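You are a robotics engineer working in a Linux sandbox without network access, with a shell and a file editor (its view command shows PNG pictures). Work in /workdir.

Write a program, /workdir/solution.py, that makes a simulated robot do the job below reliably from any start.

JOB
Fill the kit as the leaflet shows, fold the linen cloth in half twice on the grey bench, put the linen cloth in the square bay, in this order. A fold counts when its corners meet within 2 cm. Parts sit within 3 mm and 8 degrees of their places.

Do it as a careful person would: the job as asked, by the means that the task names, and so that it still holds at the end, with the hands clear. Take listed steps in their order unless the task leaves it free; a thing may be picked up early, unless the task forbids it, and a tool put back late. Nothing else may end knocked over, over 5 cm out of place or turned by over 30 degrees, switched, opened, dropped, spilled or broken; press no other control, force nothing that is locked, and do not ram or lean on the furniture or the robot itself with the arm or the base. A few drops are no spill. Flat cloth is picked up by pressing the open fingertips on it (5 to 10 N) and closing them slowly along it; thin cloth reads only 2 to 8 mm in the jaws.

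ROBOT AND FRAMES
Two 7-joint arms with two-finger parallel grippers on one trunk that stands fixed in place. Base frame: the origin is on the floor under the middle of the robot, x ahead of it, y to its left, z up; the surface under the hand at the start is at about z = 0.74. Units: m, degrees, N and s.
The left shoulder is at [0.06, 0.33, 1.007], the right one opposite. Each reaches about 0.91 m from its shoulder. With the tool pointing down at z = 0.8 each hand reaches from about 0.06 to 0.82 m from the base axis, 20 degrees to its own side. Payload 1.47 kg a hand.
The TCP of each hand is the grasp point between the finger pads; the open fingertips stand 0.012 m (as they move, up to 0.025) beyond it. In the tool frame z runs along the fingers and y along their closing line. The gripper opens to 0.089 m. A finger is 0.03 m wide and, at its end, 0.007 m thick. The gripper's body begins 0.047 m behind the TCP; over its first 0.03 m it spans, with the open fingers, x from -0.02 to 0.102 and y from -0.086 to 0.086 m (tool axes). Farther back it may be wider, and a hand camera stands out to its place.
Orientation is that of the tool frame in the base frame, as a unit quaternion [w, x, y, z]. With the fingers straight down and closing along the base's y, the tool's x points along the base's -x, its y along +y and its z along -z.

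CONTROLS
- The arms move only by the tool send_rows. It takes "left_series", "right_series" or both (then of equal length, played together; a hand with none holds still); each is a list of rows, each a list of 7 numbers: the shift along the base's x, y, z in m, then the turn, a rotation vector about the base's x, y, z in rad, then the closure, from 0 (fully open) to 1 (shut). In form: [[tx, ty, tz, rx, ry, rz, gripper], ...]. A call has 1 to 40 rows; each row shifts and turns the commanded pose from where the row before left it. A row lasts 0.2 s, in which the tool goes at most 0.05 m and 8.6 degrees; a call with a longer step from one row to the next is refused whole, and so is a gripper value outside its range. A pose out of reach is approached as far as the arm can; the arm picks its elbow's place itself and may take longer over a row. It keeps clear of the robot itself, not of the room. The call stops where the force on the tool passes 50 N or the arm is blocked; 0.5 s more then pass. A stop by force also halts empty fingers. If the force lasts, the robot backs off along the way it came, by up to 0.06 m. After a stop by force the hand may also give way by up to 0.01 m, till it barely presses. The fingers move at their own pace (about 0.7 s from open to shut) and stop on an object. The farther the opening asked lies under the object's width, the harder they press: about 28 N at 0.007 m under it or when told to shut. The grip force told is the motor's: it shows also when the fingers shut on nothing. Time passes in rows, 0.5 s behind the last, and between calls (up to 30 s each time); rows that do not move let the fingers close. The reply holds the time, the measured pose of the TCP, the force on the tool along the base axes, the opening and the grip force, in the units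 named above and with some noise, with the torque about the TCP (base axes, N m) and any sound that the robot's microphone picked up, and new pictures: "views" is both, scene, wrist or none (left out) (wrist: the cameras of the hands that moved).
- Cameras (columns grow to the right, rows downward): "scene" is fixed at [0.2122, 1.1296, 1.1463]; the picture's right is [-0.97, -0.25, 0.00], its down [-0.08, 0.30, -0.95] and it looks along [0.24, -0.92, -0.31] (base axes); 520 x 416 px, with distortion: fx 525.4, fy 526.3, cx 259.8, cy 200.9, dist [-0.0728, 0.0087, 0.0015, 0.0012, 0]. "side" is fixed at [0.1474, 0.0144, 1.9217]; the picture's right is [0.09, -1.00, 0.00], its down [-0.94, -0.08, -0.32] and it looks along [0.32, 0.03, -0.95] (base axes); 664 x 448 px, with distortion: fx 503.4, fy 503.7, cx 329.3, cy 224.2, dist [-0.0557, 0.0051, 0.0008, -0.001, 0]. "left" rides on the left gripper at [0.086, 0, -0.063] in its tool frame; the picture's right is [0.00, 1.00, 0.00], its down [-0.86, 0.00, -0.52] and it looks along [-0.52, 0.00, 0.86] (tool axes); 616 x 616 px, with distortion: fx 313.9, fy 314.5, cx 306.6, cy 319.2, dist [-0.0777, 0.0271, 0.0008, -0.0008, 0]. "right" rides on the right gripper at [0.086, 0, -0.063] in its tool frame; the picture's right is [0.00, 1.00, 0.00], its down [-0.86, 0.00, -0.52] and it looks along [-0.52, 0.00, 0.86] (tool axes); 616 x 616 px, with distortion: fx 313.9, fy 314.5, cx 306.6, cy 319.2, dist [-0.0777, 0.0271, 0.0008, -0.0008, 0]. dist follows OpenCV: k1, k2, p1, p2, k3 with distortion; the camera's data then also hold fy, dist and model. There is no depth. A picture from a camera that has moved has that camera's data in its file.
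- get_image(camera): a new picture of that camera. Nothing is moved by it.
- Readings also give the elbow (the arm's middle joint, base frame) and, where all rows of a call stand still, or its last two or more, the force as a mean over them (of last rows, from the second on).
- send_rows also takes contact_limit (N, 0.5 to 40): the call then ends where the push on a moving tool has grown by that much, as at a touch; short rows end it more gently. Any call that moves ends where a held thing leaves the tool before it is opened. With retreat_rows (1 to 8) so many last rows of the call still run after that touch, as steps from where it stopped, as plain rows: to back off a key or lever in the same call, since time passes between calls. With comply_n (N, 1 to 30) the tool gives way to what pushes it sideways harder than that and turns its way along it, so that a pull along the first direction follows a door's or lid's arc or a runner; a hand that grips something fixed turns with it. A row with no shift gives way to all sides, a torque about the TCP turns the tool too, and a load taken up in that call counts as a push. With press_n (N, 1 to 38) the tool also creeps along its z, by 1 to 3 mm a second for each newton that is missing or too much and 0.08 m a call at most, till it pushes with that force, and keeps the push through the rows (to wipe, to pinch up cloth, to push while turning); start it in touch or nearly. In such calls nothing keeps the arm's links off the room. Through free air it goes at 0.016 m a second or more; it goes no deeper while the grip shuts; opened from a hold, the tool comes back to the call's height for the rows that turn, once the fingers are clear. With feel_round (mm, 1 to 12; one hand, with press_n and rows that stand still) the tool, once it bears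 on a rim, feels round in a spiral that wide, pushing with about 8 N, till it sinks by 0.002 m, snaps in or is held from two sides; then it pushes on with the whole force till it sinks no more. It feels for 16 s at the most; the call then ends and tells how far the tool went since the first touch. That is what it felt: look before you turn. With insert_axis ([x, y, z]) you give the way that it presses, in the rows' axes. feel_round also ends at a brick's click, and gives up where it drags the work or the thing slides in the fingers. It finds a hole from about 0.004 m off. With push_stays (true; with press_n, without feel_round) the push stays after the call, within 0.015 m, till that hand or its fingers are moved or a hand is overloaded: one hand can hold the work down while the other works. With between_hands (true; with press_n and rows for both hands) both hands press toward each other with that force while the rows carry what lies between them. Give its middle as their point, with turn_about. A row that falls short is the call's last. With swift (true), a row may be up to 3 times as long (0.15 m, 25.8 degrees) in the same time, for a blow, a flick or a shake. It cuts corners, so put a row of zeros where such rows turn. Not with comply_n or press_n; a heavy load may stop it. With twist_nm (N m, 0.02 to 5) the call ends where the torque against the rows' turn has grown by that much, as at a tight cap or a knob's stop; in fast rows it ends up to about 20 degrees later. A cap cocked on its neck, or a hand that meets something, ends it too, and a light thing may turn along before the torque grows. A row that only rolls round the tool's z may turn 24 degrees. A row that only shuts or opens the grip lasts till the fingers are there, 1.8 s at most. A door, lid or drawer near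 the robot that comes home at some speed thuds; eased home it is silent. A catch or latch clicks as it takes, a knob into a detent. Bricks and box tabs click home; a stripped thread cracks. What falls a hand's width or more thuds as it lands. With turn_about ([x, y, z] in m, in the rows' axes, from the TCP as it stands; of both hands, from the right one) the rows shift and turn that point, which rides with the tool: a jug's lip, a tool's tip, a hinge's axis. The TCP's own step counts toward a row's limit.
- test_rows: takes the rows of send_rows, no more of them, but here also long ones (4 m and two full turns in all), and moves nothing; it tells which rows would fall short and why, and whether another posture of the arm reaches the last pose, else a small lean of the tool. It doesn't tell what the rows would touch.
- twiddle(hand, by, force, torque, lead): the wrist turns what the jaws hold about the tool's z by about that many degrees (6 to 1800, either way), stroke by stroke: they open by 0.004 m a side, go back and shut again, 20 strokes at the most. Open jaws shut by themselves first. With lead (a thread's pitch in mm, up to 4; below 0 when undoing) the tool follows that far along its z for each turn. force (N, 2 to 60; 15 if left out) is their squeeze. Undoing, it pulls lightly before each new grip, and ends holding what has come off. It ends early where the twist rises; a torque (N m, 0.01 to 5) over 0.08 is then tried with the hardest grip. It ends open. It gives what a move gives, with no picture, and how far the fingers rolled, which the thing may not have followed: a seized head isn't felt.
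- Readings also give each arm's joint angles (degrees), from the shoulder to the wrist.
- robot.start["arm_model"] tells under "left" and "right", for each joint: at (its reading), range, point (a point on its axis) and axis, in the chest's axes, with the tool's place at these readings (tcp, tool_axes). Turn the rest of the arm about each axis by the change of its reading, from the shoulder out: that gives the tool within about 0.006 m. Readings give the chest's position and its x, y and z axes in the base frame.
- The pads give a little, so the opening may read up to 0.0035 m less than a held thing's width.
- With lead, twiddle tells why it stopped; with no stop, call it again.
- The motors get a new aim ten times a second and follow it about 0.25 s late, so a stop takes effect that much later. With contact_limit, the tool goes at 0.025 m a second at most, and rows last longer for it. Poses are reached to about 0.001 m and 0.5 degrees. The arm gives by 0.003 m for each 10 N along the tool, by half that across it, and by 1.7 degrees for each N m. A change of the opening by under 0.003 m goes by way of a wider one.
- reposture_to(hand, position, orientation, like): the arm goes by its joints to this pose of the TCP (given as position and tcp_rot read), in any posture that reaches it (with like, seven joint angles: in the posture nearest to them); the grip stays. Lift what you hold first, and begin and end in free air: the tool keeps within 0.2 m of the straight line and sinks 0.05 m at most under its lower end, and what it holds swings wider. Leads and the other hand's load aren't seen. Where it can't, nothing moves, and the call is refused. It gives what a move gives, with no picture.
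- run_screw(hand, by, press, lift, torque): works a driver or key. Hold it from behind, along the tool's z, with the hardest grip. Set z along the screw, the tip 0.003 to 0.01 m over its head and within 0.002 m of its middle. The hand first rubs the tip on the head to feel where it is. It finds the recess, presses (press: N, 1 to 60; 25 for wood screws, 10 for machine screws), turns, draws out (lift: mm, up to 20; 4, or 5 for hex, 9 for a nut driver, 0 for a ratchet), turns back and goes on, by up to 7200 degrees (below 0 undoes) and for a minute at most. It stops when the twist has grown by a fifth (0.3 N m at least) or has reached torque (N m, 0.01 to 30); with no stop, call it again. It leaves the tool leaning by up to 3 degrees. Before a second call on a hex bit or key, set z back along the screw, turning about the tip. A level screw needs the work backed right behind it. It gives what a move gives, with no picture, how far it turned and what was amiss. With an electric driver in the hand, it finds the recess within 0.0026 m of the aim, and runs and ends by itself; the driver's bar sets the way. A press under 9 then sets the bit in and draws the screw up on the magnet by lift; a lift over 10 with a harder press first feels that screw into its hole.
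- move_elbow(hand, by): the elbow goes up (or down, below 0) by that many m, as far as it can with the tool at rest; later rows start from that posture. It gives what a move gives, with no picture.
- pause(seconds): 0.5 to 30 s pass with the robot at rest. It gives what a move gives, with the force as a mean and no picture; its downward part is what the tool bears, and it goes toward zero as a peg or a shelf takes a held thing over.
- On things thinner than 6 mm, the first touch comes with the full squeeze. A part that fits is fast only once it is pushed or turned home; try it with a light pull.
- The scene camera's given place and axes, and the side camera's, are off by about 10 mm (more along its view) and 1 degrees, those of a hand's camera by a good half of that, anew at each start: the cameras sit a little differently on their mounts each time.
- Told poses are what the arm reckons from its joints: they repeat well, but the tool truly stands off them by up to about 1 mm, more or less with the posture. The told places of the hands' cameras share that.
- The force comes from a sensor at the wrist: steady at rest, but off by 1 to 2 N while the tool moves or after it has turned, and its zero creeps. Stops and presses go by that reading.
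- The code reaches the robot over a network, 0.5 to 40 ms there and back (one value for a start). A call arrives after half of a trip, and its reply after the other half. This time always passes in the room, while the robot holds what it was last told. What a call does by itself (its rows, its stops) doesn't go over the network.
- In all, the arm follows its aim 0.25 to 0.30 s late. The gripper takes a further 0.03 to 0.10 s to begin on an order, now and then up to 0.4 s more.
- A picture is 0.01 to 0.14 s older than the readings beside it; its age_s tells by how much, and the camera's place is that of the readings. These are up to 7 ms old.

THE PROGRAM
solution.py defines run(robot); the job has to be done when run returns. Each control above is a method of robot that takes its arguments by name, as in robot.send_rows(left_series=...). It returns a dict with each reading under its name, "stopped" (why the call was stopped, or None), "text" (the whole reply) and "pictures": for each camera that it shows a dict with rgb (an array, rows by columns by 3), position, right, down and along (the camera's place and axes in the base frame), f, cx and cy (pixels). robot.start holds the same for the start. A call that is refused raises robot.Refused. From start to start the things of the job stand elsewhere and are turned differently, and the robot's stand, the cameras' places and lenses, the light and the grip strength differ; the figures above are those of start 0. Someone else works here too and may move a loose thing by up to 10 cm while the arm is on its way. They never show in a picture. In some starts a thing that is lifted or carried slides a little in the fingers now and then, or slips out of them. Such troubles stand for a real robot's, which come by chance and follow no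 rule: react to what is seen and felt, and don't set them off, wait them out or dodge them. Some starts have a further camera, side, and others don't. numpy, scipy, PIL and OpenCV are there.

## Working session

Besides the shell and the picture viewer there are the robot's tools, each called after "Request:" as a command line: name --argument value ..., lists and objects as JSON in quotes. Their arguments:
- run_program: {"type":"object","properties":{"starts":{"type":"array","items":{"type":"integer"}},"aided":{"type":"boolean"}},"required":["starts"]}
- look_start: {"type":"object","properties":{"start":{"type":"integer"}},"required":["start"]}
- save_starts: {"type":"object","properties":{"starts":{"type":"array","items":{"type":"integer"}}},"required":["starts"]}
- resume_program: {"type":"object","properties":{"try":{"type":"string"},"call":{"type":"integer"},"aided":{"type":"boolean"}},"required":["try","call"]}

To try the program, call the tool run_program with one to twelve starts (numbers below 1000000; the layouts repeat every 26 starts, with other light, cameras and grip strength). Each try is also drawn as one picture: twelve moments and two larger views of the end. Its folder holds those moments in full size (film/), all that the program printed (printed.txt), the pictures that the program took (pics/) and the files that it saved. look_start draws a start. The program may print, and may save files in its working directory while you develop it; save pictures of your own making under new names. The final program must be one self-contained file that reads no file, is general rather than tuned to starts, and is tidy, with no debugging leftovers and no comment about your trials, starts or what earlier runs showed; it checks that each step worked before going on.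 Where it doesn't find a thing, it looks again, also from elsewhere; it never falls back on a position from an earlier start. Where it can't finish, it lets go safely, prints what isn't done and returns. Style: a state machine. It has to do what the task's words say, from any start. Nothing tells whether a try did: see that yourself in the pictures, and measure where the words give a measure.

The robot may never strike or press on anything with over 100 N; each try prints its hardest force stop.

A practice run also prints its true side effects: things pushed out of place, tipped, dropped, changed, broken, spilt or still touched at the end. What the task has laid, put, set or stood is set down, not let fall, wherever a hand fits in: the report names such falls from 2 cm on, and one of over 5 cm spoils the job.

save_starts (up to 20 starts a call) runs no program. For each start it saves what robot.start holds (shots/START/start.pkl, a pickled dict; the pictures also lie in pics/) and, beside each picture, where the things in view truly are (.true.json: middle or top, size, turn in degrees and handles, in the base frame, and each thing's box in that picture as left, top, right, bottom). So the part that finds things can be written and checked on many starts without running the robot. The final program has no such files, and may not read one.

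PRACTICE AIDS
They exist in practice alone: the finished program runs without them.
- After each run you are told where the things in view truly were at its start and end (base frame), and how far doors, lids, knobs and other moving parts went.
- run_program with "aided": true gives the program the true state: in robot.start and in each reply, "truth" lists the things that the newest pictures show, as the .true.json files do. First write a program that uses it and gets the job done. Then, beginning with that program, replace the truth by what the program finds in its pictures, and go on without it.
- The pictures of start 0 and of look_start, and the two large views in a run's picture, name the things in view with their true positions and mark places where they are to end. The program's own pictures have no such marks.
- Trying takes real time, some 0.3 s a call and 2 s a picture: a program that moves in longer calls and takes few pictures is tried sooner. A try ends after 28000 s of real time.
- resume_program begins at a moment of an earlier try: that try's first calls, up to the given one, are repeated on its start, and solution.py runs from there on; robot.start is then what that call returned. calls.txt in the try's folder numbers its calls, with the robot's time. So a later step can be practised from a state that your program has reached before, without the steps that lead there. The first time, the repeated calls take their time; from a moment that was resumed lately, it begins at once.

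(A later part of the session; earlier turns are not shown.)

```bash
cd /workdir; cat src/z_job.py; cat dev/m0.py dev/m4k.py dev/m4.py; cat dev/r18.py
```

```text
# --------------------------------------------------------------------------
# The job
# --------------------------------------------------------------------------

# For each hand: places (x, y, yaw) from which to look for the kit, and views (y on the kit, yaw) to calibrate by.
OVERLOOKS = {"left": ((0.42, 0.2, -200.0), (0.40, 0.05, -230.0), (0.45, 0.3, -160.0)),
             "right": ((0.45, 0.05, -150.0), (0.42, 0.15, -130.0), (0.45, -0.05, -170.0))}
CALIBRATION_LOOKS = {"left": ((0.15, -110.0), (0.02, -190.0), (0.16, -200.0), (0.09, -290.0)),
                     "right": ((0.09, -50.0), (0.09, -130.0), (0.09, -210.0))}


class State(Enum):
    SIGHT_RIGHT = auto()
    SIGHT_LEFT = auto()
    NEXT_PART = auto()
    SEARCH_PARTS = auto()
    INSPECT_PART = auto()
    PICK_PART = auto()
    PUT_PART = auto()
    RECOVER_PART = auto()
    CHECK_KIT = auto()
    FIND_CLOTH = auto()
    OPEN_CLOTH = auto()
    DRAPE_CLOTH = auto()
    FLATTEN_CLOTH = auto()
    SQUARE_CLOTH = auto()
    FOLD_ONCE = auto()
    FOLD_TWICE = auto()
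    SMOOTH_CLOTH = auto()
    STOW_CLOTH = auto()
    CHECK_BAY = auto()
    RECOVER_CLOTH = auto()
    GIVE_UP = auto()
    END = auto()


# For each state: how often it may be entered (for each part), and what follows trouble in it.
RULES = {
    State.SIGHT_RIGHT: (6, State.SIGHT_RIGHT),
    State.SIGHT_LEFT: (6, State.SIGHT_LEFT),
    State.NEXT_PART: (99, State.RECOVER_PART),
    State.SEARCH_PARTS: (14, State.RECOVER_PART),
    State.INSPECT_PART: (12, State.RECOVER_PART),
    State.PICK_PART: (10, State.RECOVER_PART),
    State.PUT_PART: (10, State.RECOVER_PART),
    State.RECOVER_PART: (20, State.RECOVER_PART),
    State.CHECK_KIT: (8, State.RECOVER_PART),
    State.FIND_CLOTH: (80, State.CHECK_BAY),
    State.OPEN_CLOTH: (30, State.RECOVER_CLOTH),
    State.DRAPE_CLOTH: (15, State.RECOVER_CLOTH),
    State.FLATTEN_CLOTH: (30, State.RECOVER_CLOTH),
    State.SQUARE_CLOTH: (20, State.RECOVER_CLOTH),
    State.FOLD_ONCE: (10, State.RECOVER_CLOTH),
    State.FOLD_TWICE: (12, State.RECOVER_CLOTH),
    State.SMOOTH_CLOTH: (10, State.RECOVER_CLOTH),
    State.STOW_CLOTH: (10, State.RECOVER_CLOTH),
    State.CHECK_BAY: (15, State.RECOVER_CLOTH),
    State.RECOVER_CLOTH: (25, State.RECOVER_CLOTH),
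    State.GIVE_UP: (1, State.END),
}


class Job:
    """The state machine: each state is the method of its name and returns the next state."""

    def __init__(self, robot):
        self.rig = Rig(robot)
        self.filler = self.folder = self.part = None
        self.folds = self.openings = self.draws = 0
        self.stowed, self.kit_touched = False, True
        self.visits, self.tries, self.state = Counter(), Counter(), State.SIGHT_RIGHT

    def run(self):
        while self.state is not State.END:
            self.visits[self.state, self.part] += 1
            if self.visit > RULES[self.state][0]:
                self.state = State.GIVE_UP
            try:
                self.state = getattr(self, self.state.name.lower())()
            except Trouble as trouble:
                print(f"{self.state.name}: {trouble}")
                self.state = RULES[self.state][1]

    @property
    def visit(self):
        return self.visits[self.state, self.part]

    def sight(self, hand):
        """Find the kit with a hand's camera, and calibrate that on the empty pockets."""
        x, y, yaw = OVERLOOKS[hand.side][(self.visit - 1) % 3]
        hand.travel(Way(vec(x, y, LOOK_Z), tool_frame(yaw, 12.0)))
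        views = [hand.look()]
        score, kit, _ = match_pockets(views[0], LEAFLET, (x, y), 0.3)
        if score < 0.55:
            raise Trouble("the kit does not show")
        for y, yaw in CALIBRATION_LOOKS[hand.side]:
            hand.move(hand.within_reach(viewpoint(kit.at(0.0, y, RIM_Z), 0.25, yaw, 25.0)))
            views.append(hand.look())
        kit, hand.mount_error = calibrate(views, kit.at(0.0, 0.09, 0.0))
        hand.colour_cast = colour_cast(views, kit)
        return kit

    def sight_right(self):
        self.rig.left.travel(parked(self.rig.left, None))
        kit = self.sight(self.rig.right)
        self.rig.right.travel(parked(self.rig.right, kit))
        return State.SIGHT_LEFT

    def sight_left(self):
        self.filler = Filler(self.rig.left, Scene(self.rig, self.sight(self.rig.left)))
        return State.NEXT_PART

    def next_part(self):
        placements = self.filler.scene.placements
        self.part = next((part for part in LEAFLET if part not in self.filler.seated), None)
        if self.part is None:
            return State.CHECK_KIT
        placement = placements.get(self.part)
        if placement is None or (len(placements) < len(LEAFLET) and self.visits[State.SEARCH_PARTS, self.part] < 3):
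            return State.SEARCH_PARTS
        plain = placement.tilt < 1.0 and placement.score > SURE_SCORE and not self.visits[State.PICK_PART, self.part]
        return State.PICK_PART if plain else State.INSPECT_PART

    def search_parts(self):
        self.filler.survey()
        return State.NEXT_PART

    def inspect_part(self):
        self.filler.inspect(self.part)
        return State.NEXT_PART if self.part in self.filler.seated else State.PICK_PART

    def pick_part(self):
        self.kit_touched = True
        self.filler.pick(self.part)
        return State.PUT_PART

    def put_part(self):
        self.filler.put()
        return State.NEXT_PART

    def recover_part(self):
        filler = self.filler
        filler.rise()
        if filler.grip and not filler.holds():
            filler.grip, filler.lost_at = None, filler.hand.position
        if not filler.grip:
            return State.NEXT_PART
        if self.visits[State.PUT_PART, self.part] % 2 == 0:
            filler.target = filler.parking(self.part)
        return State.PUT_PART

    def check_kit(self):
        """Look the kit over; what is in doubt gets a close look, and that settles it."""
        if self.kit_touched:
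            complete, self.kit_touched = self.filler.check_kit(), False
            if not complete:
                return State.NEXT_PART
        self.filler.go(parked(self.rig.left, self.filler.kit))
        if self.stowed:
            return State.END
        self.folder = self.folder or Folder(self.rig, self.filler.scene)
        return State.FIND_CLOTH

    def find_cloth(self):
        """See how the cloth lies, and take the last step that it is ready for and that has tries left."""
        folder = self.folder
        folder.look()
        most_gap = 0.024 if self.tries else 0.017
        most_skew = 0.005 + 0.003 * self.tries[State.SQUARE_CLOTH]
        for state, most, is_ready in ((State.SMOOTH_CLOTH, 1, self.folds == 2 and folder.is_folded_twice(0.016, 0.9)),
                                      (State.STOW_CLOTH, 3, self.folds == 2 and folder.is_folded_twice(0.011, 0.935)),
                                      (State.FOLD_TWICE, 2, self.folds > 0 and folder.strip() is not None),
                                      (State.FLATTEN_CLOTH, 3, most_gap < folder.worst_corner()[0] < 0.06),
                                      (State.SQUARE_CLOTH, 3, folder.is_open() and folder.skew()[0] > most_skew),
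                                      (State.FOLD_ONCE, 2, folder.is_open())):
            if is_ready and self.tries[state] < most:
                self.tries[state] += 1
                return state
        self.folds, self.tries = 0, Counter()
        return State.OPEN_CLOTH

    def open_cloth(self):
        """Open the cloth by its likeliest edge, or draw that nearer if the left hand does not get it; else drape the cloth.

        Every third time, only a clear edge will do."""
        options = self.folder.edge_pinches(0.3 if self.openings % 3 == 2 else 0.02)
        for pinches in () if self.folder.left_missed else options:
            plan = self.folder.plan_opening(pinches)
            if plan.course is not None:
                self.openings, self.draws = self.openings + 1, 0
                self.folder.open(plan)
                return State.FIND_CLOTH
        if options and self.draws < 2:
            self.draws += 1
            self.folder.draw_near(options[0][0])
            return State.FIND_CLOTH
        self.openings = self.draws = 0
        return State.DRAPE_CLOTH

    def drape_cloth(self):
        self.folder.drape_by_corner()
        return State.FIND_CLOTH

    def flatten_cloth(self):
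        self.folder.flatten()
        return State.FIND_CLOTH

    def square_cloth(self):
        self.folder.square()
        return State.FIND_CLOTH

    def fold_once(self):
        self.folder.fold_once()
        self.folds = 1
        return State.FIND_CLOTH

    def fold_twice(self):
        self.folder.fold_twice()
        self.folds = 2
        return State.FIND_CLOTH

    def smooth_cloth(self):
        self.folder.smooth()
        return State.FIND_CLOTH

    def stow_cloth(self):
        self.folder.stow()
        return State.CHECK_BAY

    def check_bay(self):
        packet = self.folder.look_into_bay()
        self.stowed = self.folds == 2 and self.folder.is_stowed(packet)
        if not self.stowed:
            self.folds = 0
            self.folder.drape(packet.middle, 0.0)
            return State.FIND_CLOTH
        self.rig.right.travel(parked(self.rig.right, self.folder.kit))
        self.kit_touched = True
        return State.CHECK_KIT

    def recover_cloth(self):
        self.folder.let_go()
        return State.FIND_CLOTH

    def give_up(self):
        seated = self.filler.seated if self.filler else set()
        undone = [f"the {part.name} in its pocket" for part in LEAFLET if part not in seated]
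        undone += ["the first fold", "the second fold"][self.folds:] + ["the cloth in the bay"] * (not self.stowed)
        print("Not done: " + (", ".join(undone) or "the last look at the kit"))
        if self.filler and self.filler.grip:
            self.filler.set_down()
        if self.folder and not self.stowed:
            self.folder.let_go()
        return State.END


def run(robot):
    Job(robot).run()
# cloth statistics
def mm(x): return np.round(np.asarray(x)*1000).astype(int).tolist()
def ms(x): return ','.join(map(str,mm(x)))
def spread(C): return norm(C[:,None]-C).max()
def pplan(p,kit):
    d=lambda s:','.join(map(str,s.attitude.tolist())); c=p.course
    return 'none' if c is None else f"c{p.cost:.1f} b{bearing(c.back):.0f} "+' '.join(d(a)+'>'+d(b) for a,b in zip(p.takes,p.carries))
def wrapm(cls,name,before=None,after=None):
    f=getattr(cls,name)
    def g(self,*a,**k):
        if before: before(self,*a,**k)
        r=f(self,*a,**k)
        if after: after(self,r,*a,**k)
        return r
    setattr(cls,name,g)
def has(): return 'linen cloth' in TRUTH
def peek(h): return View(h.rig.note(h.rig.robot.get_image(camera=h.side))['pictures'][h.side],h)
def stack(back,z=0.741):
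    C=own(); D=C-C.mean(0); return f'S{spread(C)*1000:.0f} b {ms(D@back)} s {ms(D@np.cross(back,UP))} z {ms(C[:,2]-z)}'
def _looked(F,r):
    m=F.cloth.map; b=F.box; s=f'  a{m.area/CLOTH_SIDE**2:.2f} {b.depth*1000:.0f}x{b.width*1000:.0f} f{m.area/b.depth/b.width:.2f}'
    g=F.worst_corner()
    if g[0]<1: s+=f' gap {g[0]*1000:.0f} at {ms(F.kit.from_base(g[1])[:2])}'
    if not has(): print(s); return
    C=own()
    if F.is_open():
        T=m.tips(b); I=[norm(C-t).argmin() for t in T]; sk=lambda P:(P[2:].mean(0)-P[:2].mean(0))@unit((P[1]-P[0])*(1,1,0))*1000
        print(s,''.join(map(str,I)),'skew %.0f true %.0f'%(sk(T),sk(C[I])),'z',ms(C[:,2]-0.741))
    elif 0.38<m.area/CLOTH_SIDE**2<0.6 and b.depth<0.17:
        o=np.argsort(C@b.across); P=[sorted(o[:2]),sorted(o[2:])]
        print(s,'STRIP',' '.join(f'{i}{j} al {mm((C[i]-C[j])@b.across)} bk {mm((C[i]-C[j])@b.back)}' for i,j in P),'z',ms(C[:,2]-0.741))
    elif spread(C)<0.08: print(s,'PACKET',stack(b.back))
    else: print(s)
wrapm(Folder,'look',after=_looked)
def _draw(F,p,first=0,**k):
    if not first: print(f'   c{p.cost:.1f} b{bearing(p.course.back):.0f} jaw',' '.join(f'{q.hand.opening*1000:.1f}' for q in p.pinches))
wrapm(Folder,'lift',before=_draw)
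def _drw(F,p,*a):
    if TAG[0]=='open_cloth': print('   span',mm(0.235-norm(p.carries[1].shift)),'jaw',' '.join(f'{q.hand.opening*1000:.1f}' for q in p.pinches))
wrapm(Folder,'draw',before=_drw)
def _bit(F,r,edge,inward): print(f'   bite {F.rig.right.opening*1000:.1f} at',ms(F.kit.from_base(edge)[:2]),f'dir {bearing(inward):.0f} len',mm(norm(np.subtract(*F.strip()))))
wrapm(Folder,'bite',after=_bit)
def _ch(F,*hands):
    if not all(holds_cloth(h) for h in hands): print('   jaw',' '.join(f'{h.opening*1000:.1f}' for h in hands),f'z{hands[0].position[2]:.2f}')
wrapm(Folder,'check_held',before=_ch)
def _po(F,p,pinches):
    if has(): C=own(); print('   try',' '.join(f'c{norm(C-q.point).argmin()}:{norm(C-q.point).min()*1000:.0f}' for q in pinches),'' if p.course else 'none')
wrapm(Folder,'plan_opening',after=_po)
def _st(F,r,packet):
    b=packet.box(heading(F.kit.yaw)); P=F.kit.from_base(packet.outline)[:,:2]-BAY_MIDDLE
    s=f'  bay {r} {ms(np.ptp(P,axis=0))} {ms(P.min(0))} {ms(P.max(0))}'
    if has(): s+=f" FINAL {stack(heading(-90),FLOOR_Z)} at {ms((F.kit.from_base(own().mean(0))[:2]-BAY_MIDDLE))}"
    print(s)
wrapm(Folder,'is_stowed',after=_st)
QUIET=('next_part','put_part','find_cloth','sight_left','sight_right','check_bay')
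def spy(job):
    for st in State:
        n=st.name.lower()
        if hasattr(job,n):
            def wrapf(f,n):
                def g():
                    TAG[0]=n+(' '+job.part.name if job.part else '')
                    if n not in QUIET: print(round(job.rig.state['t']),TAG[0])
                    return f()
                return g
            setattr(job,n,wrapf(getattr(job,n),n))
def main(robot,prepare=None):
    np.set_printoptions(precision=1)
    job=Job(robot); job.rig.note(robot.start)
    if prepare: prepare(job)
    spy(job)
    try: job.run(); print('END',round(job.rig.state['t']),'elbow-wall',mm(ELB[0]-job.folder.kit.at(0,BENCH_END,0)[1]) if job.folder else '')
    except Exception:
        import traceback; print(traceback.format_exc()[-900:])
    finally: dump()
def cloth_only(job,most=14):
    def sr():
        job.rig.left.travel(parked(job.rig.left,None)); kit=job.sight(job.rig.right); sc=Scene(job.rig,kit)
        print('CAL',repr((kit.middle.round(5).tolist(),round(float(kit.yaw),3),job.rig.right.mount_error.round(5).tolist(),job.rig.right.colour_cast.round(3).tolist())))
        for p in LEAFLET: sc.placements[p]=standing(p,kit.at(*p.pocket,SEAT_Z))
        job.folder=Folder(job.rig,sc); return State.FIND_CLOTH
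    job.sight_right=sr; job.check_kit=lambda: State.END
    RULES[State.FIND_CLOTH]=(most,RULES[State.FIND_CLOTH][1])
ELB=[9.0]
wrapm(Rig,'note',after=lambda s,r,*a: ELB.__setitem__(0,min(ELB[0],s.state['right_elbow'][1])))
KEYS={57: ([-0.1876, 1.3426, 1.3445], (28, 55)), 64: ([0.1769, 1.1013, 1.1684], (28, 55)), 69: ([-0.0366, 0.879, 1.3288], (28, 55)), 65: ([-0.1489, 0.9375, 1.1781], (45, 55)), 66: ([-0.5499, 2.0902, 1.741], (45, 55)), 27: ([-0.059, 0.9978, 1.1508], (45, 55)), 42: ([0.0979, 0.8488, 1.2261], (28, 44)), 72: ([-0.1638, 0.8521, 1.1872], (28, 44)), 46: ([-0.043, 1.2175, 1.2108], (70, 46)), 31: ([0.0926, 1.1738, 1.1153], (70, 72)), 38: ([0.1595, 1.1517, 1.2617], (70, 72)), 43: ([0.2921, 1.1045, 1.0614], (70, 46))}
def show(tag,F):
    h=F.rig.right; peek(h); inbay=F.kit.from_base(h.position)[1]>-0.2; z=0.758 if inbay else 0.741
    print(f'   {tag} {h.opening*1000:.1f} F{h.force[2]:.0f}',stack(heading(-90),z),'at',ms(F.kit.from_base(own().mean(0))[:2]-BAY_MIDDLE),'top',mm(TRUTH['linen cloth']['top_z']-z))
wrapm(Folder,'grip_crease',after=lambda F,r:show('grip',F))
def _more(F,r,point,level,onward):
    show('free',F); h=F.rig.right
    if F.kit.from_base(point)[1]>-0.2:
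        F.is_stowed(F.look_into_bay()); h.travel(nip_way(point+0.1*UP,level)); p=point+0.35*ARCH_LENGTH*onward
        h.move(nip_way(p+0.05*UP,level,closure=closure_for(0.004),rows=4)); F.pin(nip_way(p+0.003*UP,level,step=0.008)); F.unpin(); show('pat',F)
wrapm(Folder,'free_crease',before=lambda F,*a:show('in',F),after=_more)
_co=Folder.close_on
def co(F,downs):
    _co(F,downs)
    if TAG[0]=='open_cloth' and (len(downs)==1 or not all(map(holds_cloth,downs))): print('   closed',' '.join(f'{h.side} {h.opening*1000:.1f}' for h in downs))
Folder.close_on=co
def prep(job):
    global ARCH_INSET,ARCH_LENGTH,BAY_END
    p=vec(job.rig.robot.start['pictures']['scene']['position'])
    s=min(KEYS,key=lambda s:norm(p-KEYS[s][0])); ARCH_INSET,ARCH_LENGTH=np.array(KEYS[s][1])/1000; print('VARIANT',s,KEYS[s][1])
    BAY_END = (0.07 - ARCH_INSET, BAY_MIDDLE[1] + 0.076 - ARCH_LENGTH, FLOOR_Z)
    cloth_only(job,30)
    job.check_bay=job.give_up=lambda: State.END
    for n in ('open_cloth','drape_cloth','flatten_cloth','square_cloth'):
        def w(f): return lambda: State.END if job.visits[State.FOLD_ONCE,None] or job.rig.state['t']>260 else f()
        setattr(job,n,w(getattr(job,n)))
    f0=job.fold_once
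    job.fold_once=lambda: State.END if job.rig.state['t']>285 else f0()
    RULES[State.STOW_CLOTH]=(1,State.END)
def run(robot): main(robot,prep)
def show(tag,R,z=0.758):
    peek(R); print(f'  {tag} {R.opening*1000:.1f} F{R.force[1]:.0f},{R.force[2]:.0f}',stack(heading(-90),z),'mid',mm(own().mean(0)[1]-KIT.middle[1]),'top',mm(TRUTH['linen cloth']['top_z']-z))
def iron(F,front=0.038,o0=0.055,o1=0.08,force=6.0,fixed=0.0):
    R=F.rig.right; back=heading(F.kit.yaw-90); end=F.kit.at(*BAY_END); fr=slanted(R,end,back,0.0); p=end-front*back+0.006*UP
    w=pad_way(p,fr,-back,o0,step=0.008); print('allows',F.planner.allows(R,w))
    R.travel(Way(w.position+0.1*UP,fr)); R.move(Way(w.position+0.03*UP,closure=w.closure,rows=3),w)
    R.move(Way(rows=8),press_n=force,**DOWN); show('pressed',R)
    for o in np.linspace(o0,o1,3)[1:]:
        d=(o-R.opening)/2*(1-fixed)*back
        R.move(Way(R.position+d,closure=closure_for(o),rows=4),Way(rows=1),press_n=force,**DOWN); show('',R)
    R.move(Way(R.position+0.08*UP,step=0.01)); show('free',R)
@guarded
def run(robot):
    global KIT
    job,F,R=resume(robot); KIT=F.kit; show('start',R)
    for a in ARG: iron(F,**a)
    F.view_of_bay()
```

```bash
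cd /workdir; cat src/h_cloth.py
```

```text
# --------------------------------------------------------------------------
# Seeing the cloth
# --------------------------------------------------------------------------

CLOTH_SIDE = 0.27
CELL = 0.001
MAP_ORIGIN = np.array([BENCH_FRONT + 0.002, BENCH_END + 0.01])
MAP_GRID = level_grid(np.arange(MAP_ORIGIN[0], 0.42, CELL), np.arange(MAP_ORIGIN[1], BAY_Y[1] + 0.006, CELL), 0.0)
TAN_HUE = (0.19, -0.335)
BLUE_HUE = (-0.34, 0.30)


@dataclass
class Corner:
    """A corner of the cloth's outline, with the directions of its two edges."""
    tip: np.ndarray
    edges: np.ndarray  # the bluer one first
    blue: np.ndarray  # for each edge, how much of it is lined by a stripe
    score: float

    @property
    def inward(self):
        return unit(self.edges.sum(0))

    @property
    def striped(self):
        """How surely a stripe lines just one edge, as it does at two of the cloth's own corners."""
        return float(ramp(self.blue[0], 0.35, 0.7) * ramp(self.blue[1], 0.6, 0.4))


def edge_merit(one, other):
    """How likely two corners of the outline are the ends of one edge; a corner without a stripe is often just a fold."""
    striped = [corner.striped * corner.score ** 0.6 for corner in (one, other)]
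    plain = [0.55 * (1.0 - corner.striped) * corner.score ** 3 for corner in (one, other)]
    return np.dot(vec(striped[0], plain[0]), vec(striped[1] + 0.5 * plain[1], plain[1] + 0.5 * striped[1]))


@dataclass
class Box:
    """The smallest rectangle around the cloth's outline."""
    middle: np.ndarray
    back: np.ndarray  # toward the edge that trailed when the cloth was laid
    depth: float
    width: float

    @property
    def across(self):
        return np.cross(self.back, UP)

    def at(self, back, across):
        """The point at these shares of the way from the middle to the sides."""
        return self.middle + back * self.depth / 2 * self.back + across * self.width / 2 * self.across


def disc(radius):
    return cv2.getStructuringElement(cv2.MORPH_ELLIPSE, (2 * radius + 1,) * 2)


def bench_hue(hues):
    """The least tan of the frequent hues."""
    if len(hues) < 100:
        raise Trouble("the bench does not show")
    tries = hues[::len(hues) // 50]
    counts = np.sum(norm(hues - tries[:, None]) < 0.08, 1)
    frequent = tries[counts > 0.3 * counts.max()]
    best = frequent[np.argmin(frequent @ TAN_HUE)]
    return np.median(hues[norm(hues - best) < 0.15], 0)


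class ClothMap:
    """The bay and the bench right of it from above: where it shows, where there is cloth, and where its stripes."""

    def __init__(self, kit, shown, cloth, blue):
        self.kit, self.shown, self.cloth, self.blue = kit, shown, cloth, blue
        mask = cv2.morphologyEx(np.uint8(cloth > 0.5), cv2.MORPH_OPEN, disc(1))
        contours = cv2.findContours(mask, cv2.RETR_EXTERNAL, cv2.CHAIN_APPROX_NONE)[0]
        contour = max(contours, key=cv2.contourArea, default=np.zeros((1, 1, 2), np.int32))
        self.mask = cv2.drawContours(np.zeros_like(mask), [contour], 0, 1, -1)
        self.area = self.mask.sum() * CELL ** 2
        if self.area < 0.004:
            raise Trouble("the cloth does not show")
        self.outline = self.to_base(contour[:, 0])
        self.middle = self.to_base(np.argwhere(self.mask).mean(0)[::-1])

    @classmethod
    def of_bench(cls, view, kit):
        ground = kit.to_base(MAP_GRID)
        beside_kit = kit.surface(ground, 0.003) <= BOARD_Z
        ground[..., 2] = kit.surface(ground) + 0.001
        shown = beside_kit & (view.sample(view.clear, ground) > 0.99)
        hue = view.sample(view.tones, ground)[..., 1:]
        hue = hue - bench_hue(hue[shown & (ground[..., 2] < BOARD_Z)][::20])
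        redder_than_tan = hue @ unit((-TAN_HUE[1], TAN_HUE[0]))
        tan = ramp(hue @ unit(TAN_HUE) / norm(TAN_HUE), 0.25, 0.75)
        tan *= ramp(redder_than_tan, np.where(kit.surface(ground, 0.012) > BENCH_Z, 0.16, 0.5), 0.08)
        blue = ramp(hue @ unit(BLUE_HUE) / norm(BLUE_HUE), 0.2, 0.6)
        return cls(kit, shown, cv2.morphologyEx(np.maximum(tan, blue), cv2.MORPH_CLOSE, disc(2)) * shown, blue * shown)

    @classmethod
    def of_bay(cls, view, empty, kit):
        """Cloth makes the bay darker and less red than it is when empty; a shadow makes it darker and redder."""
        ground, (x, y, _) = kit.to_base(MAP_GRID + (FLOOR_Z + 0.005) * UP), np.moveaxis(MAP_GRID, -1, 0)
        shown = (view.sample(view.clear, ground) > 0.99) & (abs(x) < KIT_X[1]) & (y > BOARD_Y[0])
        rim = shown & (abs(x) > BAY_X[1] + 0.005) & (y > BAY_Y[0])
        if not rim.any():
            raise Trouble("the bay does not show")
        change = blur((empty.sample(empty.tones, ground) - view.sample(view.tones, ground)) @ np.float32([1.0, 3.0, 0.0]), 2.0)
        cloth = ramp(change - np.median(change[rim]), 0.17, 0.27) * shown
        return cls(kit, shown, cv2.morphologyEx(cloth, cv2.MORPH_OPEN, disc(16)), np.zeros_like(cloth))

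    @classmethod
    def agreed(cls, maps):
        """What several maps have in common."""
        looks = np.sum([each.shown for each in maps], 0)
        cloth = np.min([np.where(each.shown, each.cloth, looks > 0) for each in maps], 0)
        return cls(maps[0].kit, looks > 0, cloth, np.sum([each.blue for each in maps], 0) / np.maximum(looks, 1))

    def to_base(self, pixels):
        places = MAP_ORIGIN + CELL * np.asarray(pixels, float)[..., ::-1]
        return self.kit.to_base(np.concatenate([places, np.full_like(places[..., :1], BENCH_Z)], -1))

    def at(self, image, points):
        return sample(np.float32(image), ((self.kit.from_base(points)[..., :2] - MAP_ORIGIN) / CELL)[..., ::-1])

    def box(self, toward):
        (x, y), size, angle = cv2.minAreaRect(np.float32(self.outline[:, :2]))
        quarters = round(wrap(bearing(toward) - angle) / 90.0)
        return Box(vec(x, y, BENCH_Z), heading(angle + 90.0 * quarters), size[quarters % 2], size[1 - quarters % 2])

    def right_of(self, y):
        """The part that lies right of a line along the kit's x."""
        return ClothMap(self.kit, self.shown, self.mask * (MAP_GRID[..., 1] < y), self.blue)

    def gap(self, point):
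        return norm((self.outline - point)[:, :2]).min()

    def lies_flat(self, box, depth, width, slack, share):
        """Whether the cloth fills this share of its box, and that is of this size, or larger by slack at the most."""
        spare = vec(box.depth - depth, box.width - width)
        return self.area > share * box.depth * box.width and spare.min() > -0.015 and spare.max() < slack

    def tips(self, box):
        """The outline's outermost places toward the box's corners, in order round the cloth from its trailing edge on."""
        reach = np.array([(1, -1), (1, 1), (-1, 1), (-1, -1)]) @ np.array([box.back, box.across]) @ self.outline.T
        weights = np.exp((reach - reach.max(1, keepdims=True)) / 0.002)
        return weights @ self.outline / weights.sum(1, keepdims=True)

    def quadrangle(self, box):
        """Where the lines through the four sides meet, in order round the cloth."""
        lines = []
        for quarter in range(4):
            outward, along = (turn(UP, 90.0 * quarter) @ side for side in (box.back, box.across))
            depth, width = (box.width, box.depth) if quarter % 2 else (box.depth, box.width)
            u, v = ((self.outline - box.middle) @ np.array([along, outward]).T).T
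            side = (abs(u) < 0.36 * width) & (v > depth / 2 - 0.04)
            offset, slope = least_squares(lambda line: 1000.0 * (line[0] + line[1] * u[side] - v[side]),
                                          (depth / 2, 0.0), loss="soft_l1").x
            lines.append(vec((outward - slope * along)[:2], offset))
        pairs = np.stack([lines, np.roll(lines, 1, 0)], 1)
        return box.middle + np.linalg.solve(pairs[..., :2], pairs[..., 2:])[..., 0] @ np.eye(3)[:2]

    def has_moved(self, later, around):
        """Whether a later map shows the outline elsewhere near a place."""
        near = self.outline[(norm(self.outline - around) < 0.1) & (later.at(later.shown, self.outline) > 0.99)]
        return len(near) > 50 and np.percentile([later.gap(point) for point in near[::5]], 35) > 0.007

    def hems(self):
        """Straight sides of the outline that run along or across the stripes, each as its two corners."""
        hull = cv2.approxPolyDP(cv2.convexHull(np.float32(self.outline[:, :2])), 0.007, True)[:, 0]
        sides = bearing(hull - np.roll(hull, 1, 0))
        hull = hull[abs(wrap(np.roll(sides, -1) - sides)) > 18.0]
        hull = np.column_stack([hull, np.full(len(hull), BENCH_Z)])
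        for before, start, end, after in zip(*(np.roll(hull, -shift, 0) for shift in range(4))):
            length, along = norm(end - start), unit(end - start)
            inward = np.cross(UP, along) * np.sign(np.cross(UP, along) @ (self.middle - start))
            if not 0.215 < length < CLOTH_SIDE + 0.025:
                continue
            line = np.linspace(start + 0.02 * along, end - 0.02 * along, 100)
            slopes = np.gradient(self.at(self.blue, line[:, None] + np.arange(0.0, 0.09, 0.002)[:, None] * inward))
            grain = np.cos(np.angle(np.sum((slopes[1] + 1j * slopes[0]) ** 2)))
            score = ramp(abs(grain), 0.7, 0.9) * (0.85 + 0.15 * grain) * ramp(length, 0.2, 0.255)
            score *= ramp(max(self.gap(point) for point in line[::8]), 0.025, 0.012)
            yield [Corner(tip, np.array([way, inward]), np.zeros(2),
                          np.sqrt(score) * np.interp(angle_between(way, neighbour - tip), (45, 70, 115, 150), (0.3, 1, 1, 0.4)))
                   for tip, way, neighbour in ((start, along, before), (end, -along, after))]

    @cached_property
    def corners(self):
        """The corners of the outline that are about right-angled, the most clear-cut first."""
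        path = ndimage.gaussian_filter1d(self.outline, 1.0, 0, mode="wrap")
        lengths = np.cumsum(norm(path - np.roll(path, 1, 0)))
        reach, found = np.arange(0.004, 0.0221, 0.001), []
        for here in np.arange(0.0, lengths[-1], 0.0015):
            arms = np.stack([np.interp(here + np.outer((-1, 1), reach), lengths, axis, period=lengths[-1])
                             for axis in path.T], -1)
            middles, edges = arms.mean(1), unit(np.einsum("ijk,j->ik", arms, reach - reach.mean()))
            angle = angle_between(*edges)
            if not 45.0 < angle < 120.0:
                continue
            along = np.linalg.solve(np.column_stack([edges[0, :2], -edges[1, :2]]), (middles[1] - middles[0])[:2])
            tip = middles[0] + along[0] * edges[0]
            inward = unit(edges.sum(0))
            if self.at(self.mask, tip + 0.012 * inward) < 0.5 or self.at(self.shown, tip + 0.01 * circle(8)).min() < 0.5:
                continue
            crooked = np.sqrt(np.mean(norm(np.cross(arms - middles[:, None], edges[:, None])) ** 2))
            flaws = vec((angle - 85.0) / 30.0, crooked / 0.001, norm(self.outline - tip).min() / 0.004)
            sideways = unit(inward - (edges @ inward)[:, None] * edges)
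            blue = self.at(self.blue, tip + edges[:, None] * (reach + 0.004)[:, None] + 0.0035 * sideways[:, None]).mean(1)
            order = np.argsort(-blue)
            found.append(Corner(tip, edges[order], blue[order], float(np.exp(-0.5 * flaws @ flaws))))
        corners = []
        for corner in sorted(found, key=lambda corner: -corner.score):
            if all(norm(corner.tip - other.tip) > 0.015 for other in corners):
                corners.append(corner)
        return corners


class Cloth:
    """The cloth as several views show it."""

    def __init__(self, views, kit):
        self.views, self.maps = views, [ClothMap.of_bench(view, kit) for view in views]
        self.map = ClothMap.agreed(self.maps)

    @cached_property
    def corners(self):
        """Corners that the views agree on, each at its height over the bench, the most clear-cut first."""
        heights, found = np.arange(0.0, 0.04, 0.001), []
        sightings = [(corner, view, corner.tip + np.outer(heights / (view.place[2] - BENCH_Z), view.place - corner.tip))
                     for view, each in zip(self.views, self.maps) for corner in each.corners]
        for corner, _, ray in sightings:
            support = np.array([other.score * np.exp(-0.5 * (norm(other_ray - ray) / 0.004) ** 2)
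                                * (other.inward @ corner.inward > 0.7) for other, _, other_ray in sightings])
            level = np.argmax(support.sum(0) - heights)
            weights = support[:, level] / support[:, level].sum()
            tip, blue = (weights @ np.array(values) for values in zip(*((s[2][level], s[0].blue) for s in sightings)))
            score = support[:, level].sum() / len(self.views) * np.exp(-heights[level] / 0.04)
            found.append((score + 0.1 * corner.score, Corner(tip, corner.edges, blue, score)))
        corners = []
        for _, corner in sorted(found, key=lambda entry: -entry[0]):
            if all(norm((corner.tip - other.tip)[:2]) > 0.02 for other in corners):
                corners.append(corner)
        return corners
```

```bash
cd /workdir; sed -n 250,425p src/i_folder.py; cat dev/m3.py; cat mk.sh; cat dev/devlib.py
```

```text
                stance.shift = -sag * heading(course.ridge)
            for cost, takes in choices:
                costs, carries = zip(*(best_carry(*pair, course.opening) for pair in zip(takes, options)))
                cost += course.cost + sum(costs)
                if cost < best.cost and crowding(carries) < np.inf and self.are_apart(carries, course.opening):
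                    best = Plan(cost, pinches, course, takes, carries)
        return best


class Folder:
    """The steps by which the hands open, fold and carry the cloth."""

    def __init__(self, rig, scene):
        self.rig, self.kit, self.planner = rig, scene.kit, Planner(scene)
        self.cloth, self.areas = None, itertools.cycle(CLOTH_AREAS)
        self.last_seen = self.kit.at(*next(self.areas), BENCH_Z)
        self.back, self.last_nip = heading(0.0), np.zeros(3)
        self.doubted = self.left_missed = False
        self.empty_bay = self.view_of_bay()

    # ---- Moves

    def hands_at_work(self):
        left, right = self.rig.left, self.rig.right
        return [left, right] if self.kit.from_base(left.position)[1] < KIT_Y[1] else [right]

    def rise(self, hand, closure=None):
        hand.move(Way(vec(hand.position[:2], max(hand.position[2], FREE_Z)), closure=closure))

    def approach(self, pinches, stances):
        """Bring the fingers over their pinches; the left arm, which may reach under the right one, is never the higher."""
        for pinch, stance in zip(pinches[::-1], stances[::-1]):
            hand = pinch.hand
            self.rise(hand, closure_for(pinch.opening))
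            high = hand.within_reach(stance.way(0, FREE_Z - stance.ways[0].position[2]), 0.008)
            if hand is self.rig.right:
                hand.travel(high)
            else:
                hand.travel(Way(vec(LEFT_STANDBY, LOOK_Z), tool_frame(-200.0)))
                hand.move(high)
        self.rig.together({stance.hand: [stance.way(0, HOVER)] for stance in stances})

    def withdraw_left(self):
        left, right = self.rig.left, self.rig.right
        if left in self.hands_at_work():
            homeward = 0.04 * heading(bearing(left.shoulder - left.position))
            with suppress(Trouble):
                self.rig.together({left: [Way(left.position + 0.04 * UP + homeward)], right: [Way(right.position + 0.06 * UP)]})
            left.travel(Way(vec(LEFT_STANDBY, LOOK_Z), tool_frame(-200.0)))
        if norm(left.position - parked(left, self.kit).position) > 0.02:
            left.move(parked(left, self.kit))

    def check_unmoved(self, hand, point):
        """Raise if the cloth no longer lies as it did; a second doubt in a row is put down to the camera's slant."""
        try:
            moved = self.cloth.map.has_moved(ClothMap.of_bench(hand.look(), self.kit), point)
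        except Trouble:
            moved = True
        self.doubted = moved and not self.doubted
        if self.doubted:
            raise Trouble("the cloth has moved")

    def check_held(self, *hands):
        if not all(holds_cloth(hand) for hand in hands):
            raise Trouble("the cloth is not in the fingers")

    def close_on(self, downs):
        """Bring hands down to waypoints, press their open fingertips on the cloth and close them slowly along it."""
        opening = FULL_OPENING * (1.0 - min(down.closure for down in downs.values()))
        self.rig.together({hand: [replace(down, position=down.position + (TIP_BEYOND_TCP - tip_beyond(opening)) * down.frame[:, 2])]
                           for hand, down in downs.items()})
        closing = [Way(rows=6), Way(closure=closure_for(HOLD_OPENING), rows=int(opening / 0.0035 + 0.01)), Way(rows=3)]
        self.rig.together({hand: closing for hand in downs}, press_n=PINCH_FORCE, insert_axis=DOWNWARD)

    def pinch(self, plan):
        """Take the cloth with all hands of a plan; one that misses tries again nearby."""
        if plan.course is None:
            raise Trouble("the hands cannot get at the cloth")
        self.approach(plan.pinches, plan.takes)
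        if self.cloth:
            self.check_unmoved(plan.pinches[-1].hand, plan.pinches[-1].point)
        self.close_on({take.hand: take.way(0, 0.005, step=0.015, closure=take.hand.closure) for take in plan.takes})
        for pinch, take in zip(plan.pinches, plan.takes):
            for shift, opening in pinch.retries:
                if not holds_cloth(pinch.hand):
                    down = replace(take, shift=shift).way(0, 0.005, step=0.005, closure=closure_for(opening))
                    pinch.hand.move(Way(pinch.hand.position + 0.02 * UP, step=0.005))
                    pinch.hand.move(replace(down, position=down.position + 0.015 * UP, rows=4))
                    self.close_on({pinch.hand: down})
        self.left_missed = len(plan.takes) > 1 and not holds_cloth(self.rig.left)

    def lift(self, plan, first=0, **options):
        """Lift what is pinched to a waypoint of the course; two hands swing round each other on the way."""
        hands = [carry.hand for carry in plan.carries]
        self.check_held(*hands)
        self.rig.together({hand: [Way(hand.position + HOVER * UP, step=0.015)] for hand in hands})
        ends = [carry.way(first, step=0.02) for carry in plan.carries]
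        halves = [hand.halfway(end) for hand, end in zip(hands, ends)]
        middle = np.mean([half.position for half in halves], 0)
        radius = (norm(hands[0].position - hands[-1].position) + norm(ends[0].position - ends[-1].position)) / 4
        arcs = {hand: [hand.within_reach(replace(half, position=middle + radius * unit(half.position - middle)), 0.003), end, Way(rows=5)]
                for hand, half, end in zip(hands, halves, ends)}
        if self.rig.together(arcs, **options):
            raise Trouble("the cloth is taut between the hands")
        self.check_held(*hands)

    def draw(self, plan, first=0, last=-1):
        """Draw the hanging cloth out along a part of the course."""
        self.back, self.last_seen, self.last_nip = plan.course.back, plan.course.middle, plan.course.path[-1]
        steps = range(len(plan.course.path))[first + 1:last]
        self.rig.together({carry.hand: [*(carry.way(index, step=0.015) for index in steps), Way(rows=2)] for carry in plan.carries})

    def release(self, plan):
        """Open the fingers and stroke the pinched ridges down."""
        hands = [carry.hand for carry in plan.carries]
        self.rig.together({hand: [Way(closure=closure_for(plan.course.opening), rows=3), Way(rows=2)] for hand in hands})
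        self.rig.together({carry.hand: [carry.way(-1, step=0.005), Way(rows=2)] for carry in plan.carries}, contact_limit=12.0)
        self.rig.together({hand: [Way(hand.position + HOVER * UP, step=0.02)] for hand in hands})
        self.withdraw_left()

    def reach_for(self, way, point):
        """Bring the right hand down to just over a waypoint, unless the cloth near a point has moved."""
        hand = self.rig.right
        self.rise(hand, way.closure)
        hand.travel(hand.within_reach(Way(way.position + 0.12 * UP, way.frame), 0.008))
        self.check_unmoved(hand, point)
        hand.move(Way(way.position + 0.02 * UP, step=0.02))

    def bite(self, wall, outward):
        """Work the right hand's lower pad under what overhangs the bay's wall, tilted as far as there is room, and shut the fingers."""
        hand = self.rig.right
        for tilt in (45.0, 40.0, 35.0, 30.0):
            ways = [pad_way(wall + past * outward + height * UP, slanted(hand, wall, outward, tilt), -outward, opening, step=0.005, rows=5)
                    for past, height, opening in BITE_PATH]
            if all(self.planner.allows(hand, way) for way in ways):
                break
        else:
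            raise Trouble("the hand cannot get at the cloth's end")
        self.reach_for(ways[0], wall + 0.1 * outward)
        hand.move(*(move for way in ways for move in (way, Way(rows=2))))
        self.check_held(hand)

    def slip_off(self, opening):
        """Raise the upper of the right hand's slanting fingers, and draw the lower one from under the cloth."""
        hand = self.rig.right
        opened = hand.position + (opening / 2 - 0.003) * np.sign(hand.frame[2, 1]) * hand.frame[:, 1]
        clear = opened - 0.035 * hand.frame[:, 2]
        hand.move(Way(opened, closure=closure_for(opening), rows=6), Way(rows=2), Way(clear, step=0.006), Way(clear + 0.05 * UP, step=0.01))

    def hover_over(self, pinches):
        """Bring the hands over their pinches in the best stances, and give these."""
        choices = self.planner.takes(pinches)
        if not choices:
            raise Trouble("the hands cannot get at the cloth")
        self.approach(pinches, choices[0][1])
        return choices[0][1]

    def pin(self, way):
        """Bring the right hand down to a waypoint and press on; gives how much farther it went."""
        hand = self.rig.right
        hand.move(way)
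        hand.move(Way(rows=8), press_n=PINCH_FORCE, insert_axis=DOWNWARD)
        return (hand.position - way.position) * UP

    def unpin(self):
        """Lift the open fingers off the cloth; the robot may take that for a loss of what it holds, and stop."""
        hand = self.rig.right
        clear = hand.position + 0.06 * UP
        with suppress(Trouble):
            hand.move(Way(hand.position + 0.015 * UP, step=0.004), Way(clear, step=0.01))
        hand.move(Way(clear, step=0.01))

    def iron(self, point, level, length, onward, rise):
        """Pin the cloth with one finger of the right hand, slide the other this far onward, and press with that one."""
        hand = self.rig.right
        hand.move(pinning(point + 0.05 * UP, level, 0.008, onward, rise, rows=4))
def _ck(Fi,r):
    if 'class kit' not in TRUTH: print('  kit',r); return
    k=Kit(tr('class kit')[:2],TRUTH['class kit']['yaw']+90.0)
    E=np.array([[*(tr(p.name)-standing(p,k.at(*p.pocket,SEAT_Z)).middle)*1000,TRUTH[p.name]['tilt']] for p in LEAFLET])
    print('  KIT',r,'xy %.1f z %.1f tilt %.0f'%(norm(E[:,:2]).max(),abs(E[:,2]).max(),E[:,3].max()))
wrapm(Filler,'check_kit',after=_ck)
QUIET+=('pick_part','search_parts','inspect_part')
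def prep(job):
    RULES[State.FIND_CLOTH]=(15,RULES[State.FIND_CLOTH][1])
    def sr(f):
        def g():
            r=f(); h=job.rig.right
            if job.folder and not job.visits[State.FIND_CLOTH,None]: kit=job.folder.kit; print('CAL',repr((kit.middle.round(5).tolist(),round(float(kit.yaw),3),h.mount_error.round(5).tolist(),h.colour_cast.round(3).tolist())))
            return r
        return g
    job.check_kit=sr(job.check_kit)
    for s in (State.STOW_CLOTH,): RULES[s]=(2,RULES[s][1])
    cb0=job.check_bay
    def cb():
        if job.folds==2 and not job.folder.is_stowed(job.folder.look_into_bay()): return State.END
        return cb0()
    job.check_bay=cb
def run(robot): main(robot,prep)
#!/bin/bash
cd /workdir; cat src/*.py dev/devlib.py "$@" > solution.py; python3 -m py_compile solution.py && date
# ---- development helpers ----
import pickle, time
np.set_printoptions(precision=4, suppress=True, linewidth=200)
TRUTH = {}
_note = Rig.note
def _note2(self, reply):
    for t in reply.get('truth') or []: TRUTH[t['name']] = t
    o = [l for l in reply['text'].split('\n') if not l.startswith(('left_', 'right_', 'chest', 't:', 'taken')) and 'joints allow' not in l and 'as much as was asked' not in l and 'stops so far' not in l and 'it sank and' not in l]
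    if o: print('  !', reply.get('t'), o)
    return _note(self, reply)
Rig.note = _note2
LOG = []
_vinit = View.__init__
def _vinit2(self, picture, hand):
    _vinit(self, picture, hand)
    st = hand.rig.state
    if getattr(hand.rig, 'logging', True):
        pic = {k: v for k, v in picture.items() if k != 'rgb'}
        pic['png'] = cv2.imencode('.png', self.rgb)[1]
        LOG.append(dict(pic=pic, side=hand.side, tag=TAG[0], err=hand.mount_error.copy(), truth={t['name']: t for t in st.get('truth') or []},
                        state={k: v for k, v in st.items() if k not in ('pictures', 'truth', 'text')}))
View.__init__ = _vinit2
TAG = ['']
def dump():
    pickle.dump(LOG, open('log.pkl', 'wb'))
def devrig(robot):
    rig = Rig(robot); rig.note(robot.start); return rig
def tr(name): return np.array(TRUTH[name]['centre'])
def own(tag=None, rig=None):
    c = TRUTH['linen cloth']
    if tag: print(tag, c['own_corners'], c['lies_open'], c['top_z'])
    return np.array(c['own_corners'])
def joints(h): print('  J', h.side, h.rig.state['t'], h.reading('joint angles'), 'elbow', h.reading('elbow'), 'err', np.round(h.measured()[0] - h.position, 4))
import builtins
_lines=[]
def print(*a,**k):
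    import io; b=io.StringIO(); builtins.print(*a,file=b,**k); _lines.append(b.getvalue())
    open('dev.txt','w').write(''.join(_lines))
```

```bash
cd /workdir; W=170 ./st 119 | grep -v -e '^[0-9]* [a-z_]*$' -e '^   c[0-9]' | grep -E 'start|VARIANT|PACKET|grip|in |free|pat|bay' | head -120
```

```text
== 119_start27
VARIANT 27 (45, 55)
  a0.26 139x140 f0.97 PACKET S32 b 4,4,-1,-7 s 5,4,-6,-2 z 5,1,31,18
  a0.26 140x141 f0.98 PACKET S19 b 1,1,1,-2 s 1,0,-2,0 z 4,1,20,12
   grip 9.2 F8 S21 b 2,2,-2,-2 s 2,2,-3,0 z 5,1,21,13 at -95,-339 top 28
   in 9.2 F0 S26 b 5,6,-11,1 s 1,1,0,0 z 3,1,21,13 at -56,-78 top 30
   free 55.2 F-0 S25 b 4,5,-11,1 s 0,0,0,-1 z 3,1,20,12 at -57,-76 top 20
  bay True 163,153 -83,-94 80,59 FINAL S25 b 4,5,-11,1 s 0,0,0,-1 z 4,2,21,13 at -57,-76
   pat 2.8 F-0 S25 b 4,5,-11,1 s 0,0,1,-1 z 3,1,20,12 at -57,-76 top 20
== 119_start31
VARIANT 31 (70, 72)
  a0.26 139x140 f0.97 PACKET S10 b -1,1,2,-2 s 2,-2,1,-1 z 0,0,1,10
  a0.26 140x140 f0.97 PACKET S9 b -1,1,2,-1 s 2,-2,1,-1 z 0,0,1,9
   grip 11.6 F7 S11 b -2,0,2,0 s 2,-2,1,-2 z 0,0,1,10 at -88,-342 top 30
   in 9.6 F3 S19 b 8,2,0,-9 s -1,-2,2,1 z 0,1,2,9 at -64,-72 top 36
   free 72.3 F-0 S16 b 7,1,-1,-6 s 0,-2,2,1 z 0,1,2,10 at -66,-69 top 30
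  bay True 167,124 -94,-78 73,46 FINAL S16 b 7,1,-1,-6 s 0,-2,2,1 z 1,2,3,11 at -66,-69
   pat 3.6 F-0 S13 b 5,1,0,-4 s 0,-2,2,-1 z 0,1,1,10 at -65,-72 top 22
== 119_start38
VARIANT 38 (70, 72)
  a0.26 140x142 f0.96 PACKET S13 b 0,-2,3,-1 s 2,-1,1,-3 z 2,2,3,14
  a0.26 141x141 f0.96 PACKET S11 b -1,-2,2,0 s 2,-1,1,-1 z 0,1,2,11
   grip 9.9 F6 S12 b 0,-1,3,-1 s 2,-1,0,-2 z 0,1,2,11 at -86,-347 top 30
   in 9.6 F0 S19 b 5,2,5,-11 s 1,-1,0,0 z 1,1,2,12 at -63,-76 top 33
   free 71.6 F0 S20 b 5,2,5,-11 s 1,-2,-1,0 z 1,1,2,13 at -61,-78 top 22
  bay True 111,125 -71,-90 40,35 FINAL S20 b 5,2,5,-11 s 1,-2,-1,0 z 2,2,3,14 at -61,-78
   pat 4.0 F0 S18 b 4,1,4,-10 s 1,-2,-1,1 z 0,1,2,12 at -62,-78 top 18
== 119_start42
VARIANT 42 (28, 44)
  a0.26 139x140 f0.97 PACKET S15 b -1,-1,3,-1 s 0,-1,2,-1 z 0,0,1,15
  a0.26 140x139 f0.98 PACKET S11 b -2,-1,2,0 s 0,-1,2,0 z 0,0,1,11
   grip 3.6 F5 S12 b -2,-1,3,-1 s -1,-1,2,0 z 0,0,1,12 at -106,-330 top 25
   in 3.3 F2 S21 b 10,-1,-2,-7 s -2,-3,2,3 z 0,1,1,12 at -52,-77 top 27
   free 44.6 F1 S22 b 10,-1,-2,-8 s -2,-2,1,2 z 0,1,1,12 at -53,-76 top 17
== 119_start43
VARIANT 43 (70, 46)
  a0.26 141x141 f0.96 PACKET S10 b -1,-1,2,0 s 2,-2,0,-1 z 0,1,2,10
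  a0.28 142x154 f0.94 PACKET S22 b 2,2,5,-9 s -2,-6,-3,11 z 0,1,1,9
== 119_start46
VARIANT 46 (70, 46)
  a0.26 142x139 f0.97 PACKET S13 b 0,-2,2,1 s 1,-2,2,-1 z 1,1,8,14
  a0.27 142x147 f0.94 PACKET S16 b -1,-3,2,2 s -3,-5,5,3 z 1,1,6,15
== 119_start57
VARIANT 57 (28, 55)
  a0.27 141x142 f0.98 PACKET S25 b -1,-6,6,1 s 4,3,-6,-1 z 5,0,20,4
  a0.27 141x142 f0.98 PACKET S18 b -1,-7,6,2 s 3,3,-4,-2 z 3,0,11,2
   grip 3.9 F7 S20 b -1,-8,7,2 s 3,3,-4,-2 z 3,0,11,2 at -85,-340 top 35
   in 3.9 F-1 S15 b 1,-3,-1,2 s 2,1,-2,-3 z 4,0,15,4 at -64,-61 top 38
   free 55.2 F-0 S16 b 1,-3,-1,2 s 3,2,-2,-3 z 3,0,16,3 at -67,-60 top 28
  bay True 168,140 -93,-71 75,69 FINAL S16 b 1,-3,-1,2 s 3,2,-2,-3 z 4,1,17,4 at -67,-60
   pat 3.1 F-0 S15 b 1,-1,-1,2 s 2,1,-2,-2 z 3,0,15,3 at -67,-59 top 18
== 119_start64
VARIANT 64 (28, 55)
  a0.26 142x140 f0.96 PACKET S15 b 0,-1,2,-2 s 0,-2,2,-1 z 1,2,3,16
  a0.26 142x139 f0.97 PACKET S12 b 1,-1,2,-1 s 0,-2,2,1 z 0,1,2,12
   grip 8.3 F7 S12 b 1,-1,2,-1 s -1,-2,2,1 z 0,1,2,12 at -88,-340 top 28
   in 7.7 F0 S21 b 6,2,4,-12 s -1,-3,-1,4 z 1,1,2,12 at -51,-82 top 31
   free 55.0 F-0 S20 b 5,2,4,-12 s 0,-3,0,3 z 1,2,3,12 at -54,-81 top 24
  bay True 153,146 -70,-91 83,55 FINAL S20 b 5,2,4,-12 s 0,-3,0,3 z 2,3,4,13 at -54,-81
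   pat 4.5 F0 S22 b 6,2,4,-13 s 1,-3,-1,3 z 1,1,2,12 at -58,-81 top 16
== 119_start65
VARIANT 65 (45, 55)
  a0.26 140x142 f0.96 PACKET S25 b -1,1,5,-5 s 2,0,3,-5 z 2,2,8,25
  a0.27 142x141 f0.97 PACKET S10 b -2,-1,4,0 s 1,-2,0,1 z 2,2,7,12
   grip 11.2 F6 S10 b -2,-2,4,1 s 1,-2,1,1 z 1,2,7,11 at -84,-343 top 28
   in 9.9 F3 S13 b 7,-5,0,-1 s -1,-1,2,0 z 3,2,7,13 at -59,-64 top 31
   free 55.1 F-1 S13 b 7,-5,0,-1 s -1,-1,2,0 z 3,2,7,13 at -60,-62 top 24
  bay True 151,136 -75,-74 76,62 FINAL S13 b 7,-5,0,-1 s -1,-1,2,0 z 4,3,8,14 at -60,-62
   pat 3.6 F-1 S12 b 7,-5,0,-1 s -1,-1,2,0 z 3,2,7,12 at -63,-64 top 23
== 119_start66
VARIANT 66 (45, 55)
  a0.26 141x141 f0.97 PACKET S15 b -2,-3,4,1 s 4,0,-2,-3 z 0,1,2,13
  a0.26 141x141 f0.97 PACKET S13 b -3,-3,4,3 s 4,0,-2,-1 z 0,1,1,10
   grip 11.9 F7 S13 b -3,-3,4,3 s 3,0,-2,-2 z 0,1,1,10 at -85,-338 top 28
   in 11.2 F0 S18 b 12,-6,-3,-2 s -1,0,0,1 z 0,0,1,8 at -60,-68 top 31
   free 55.1 F-0 S17 b 11,-6,-2,-2 s -1,0,1,0 z 0,0,1,10 at -61,-66 top 28
  bay True 151,139 -76,-78 75,61 FINAL S17 b 11,-6,-2,-2 s -1,0,1,0 z 1,1,2,11 at -61,-66
   pat 2.6 F-1 S17 b 11,-6,-3,-3 s 0,1,1,-1 z 0,0,1,10 at -64,-64 top 17
== 119_start69
VARIANT 69 (28, 55)
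  a0.26 141x140 f0.97 PACKET S11 b 0,0,1,0 s 1,-3,1,0 z 0,1,2,11
  a0.26 141x140 f0.97 PACKET S11 b -1,0,0,0 s 1,-4,0,2 z 0,1,1,10
   grip 8.7 F6 S10 b 0,0,1,0 s 2,-4,1,2 z 0,1,1,10 at -87,-344 top 30
   in 8.0 F0 S22 b 6,3,4,-13 s 1,-4,-2,4 z 0,1,2,10 at -53,-80 top 33
   free 55.5 F0 S22 b 6,3,4,-13 s 1,-4,-2,4 z 0,1,2,10 at -54,-79 top 25
  bay False 191,166 -99,-108 92,58 FINAL S22 b 6,3,4,-13 s 1,-4,-2,4 z 1,2,3,11 at -54,-79
   pat 3.0 F0 S22 b 6,4,3,-13 s 2,-3,-1,4 z 0,1,2,11 at -56,-78 top 23
== 119_start72
VARIANT 72 (28, 44)
```

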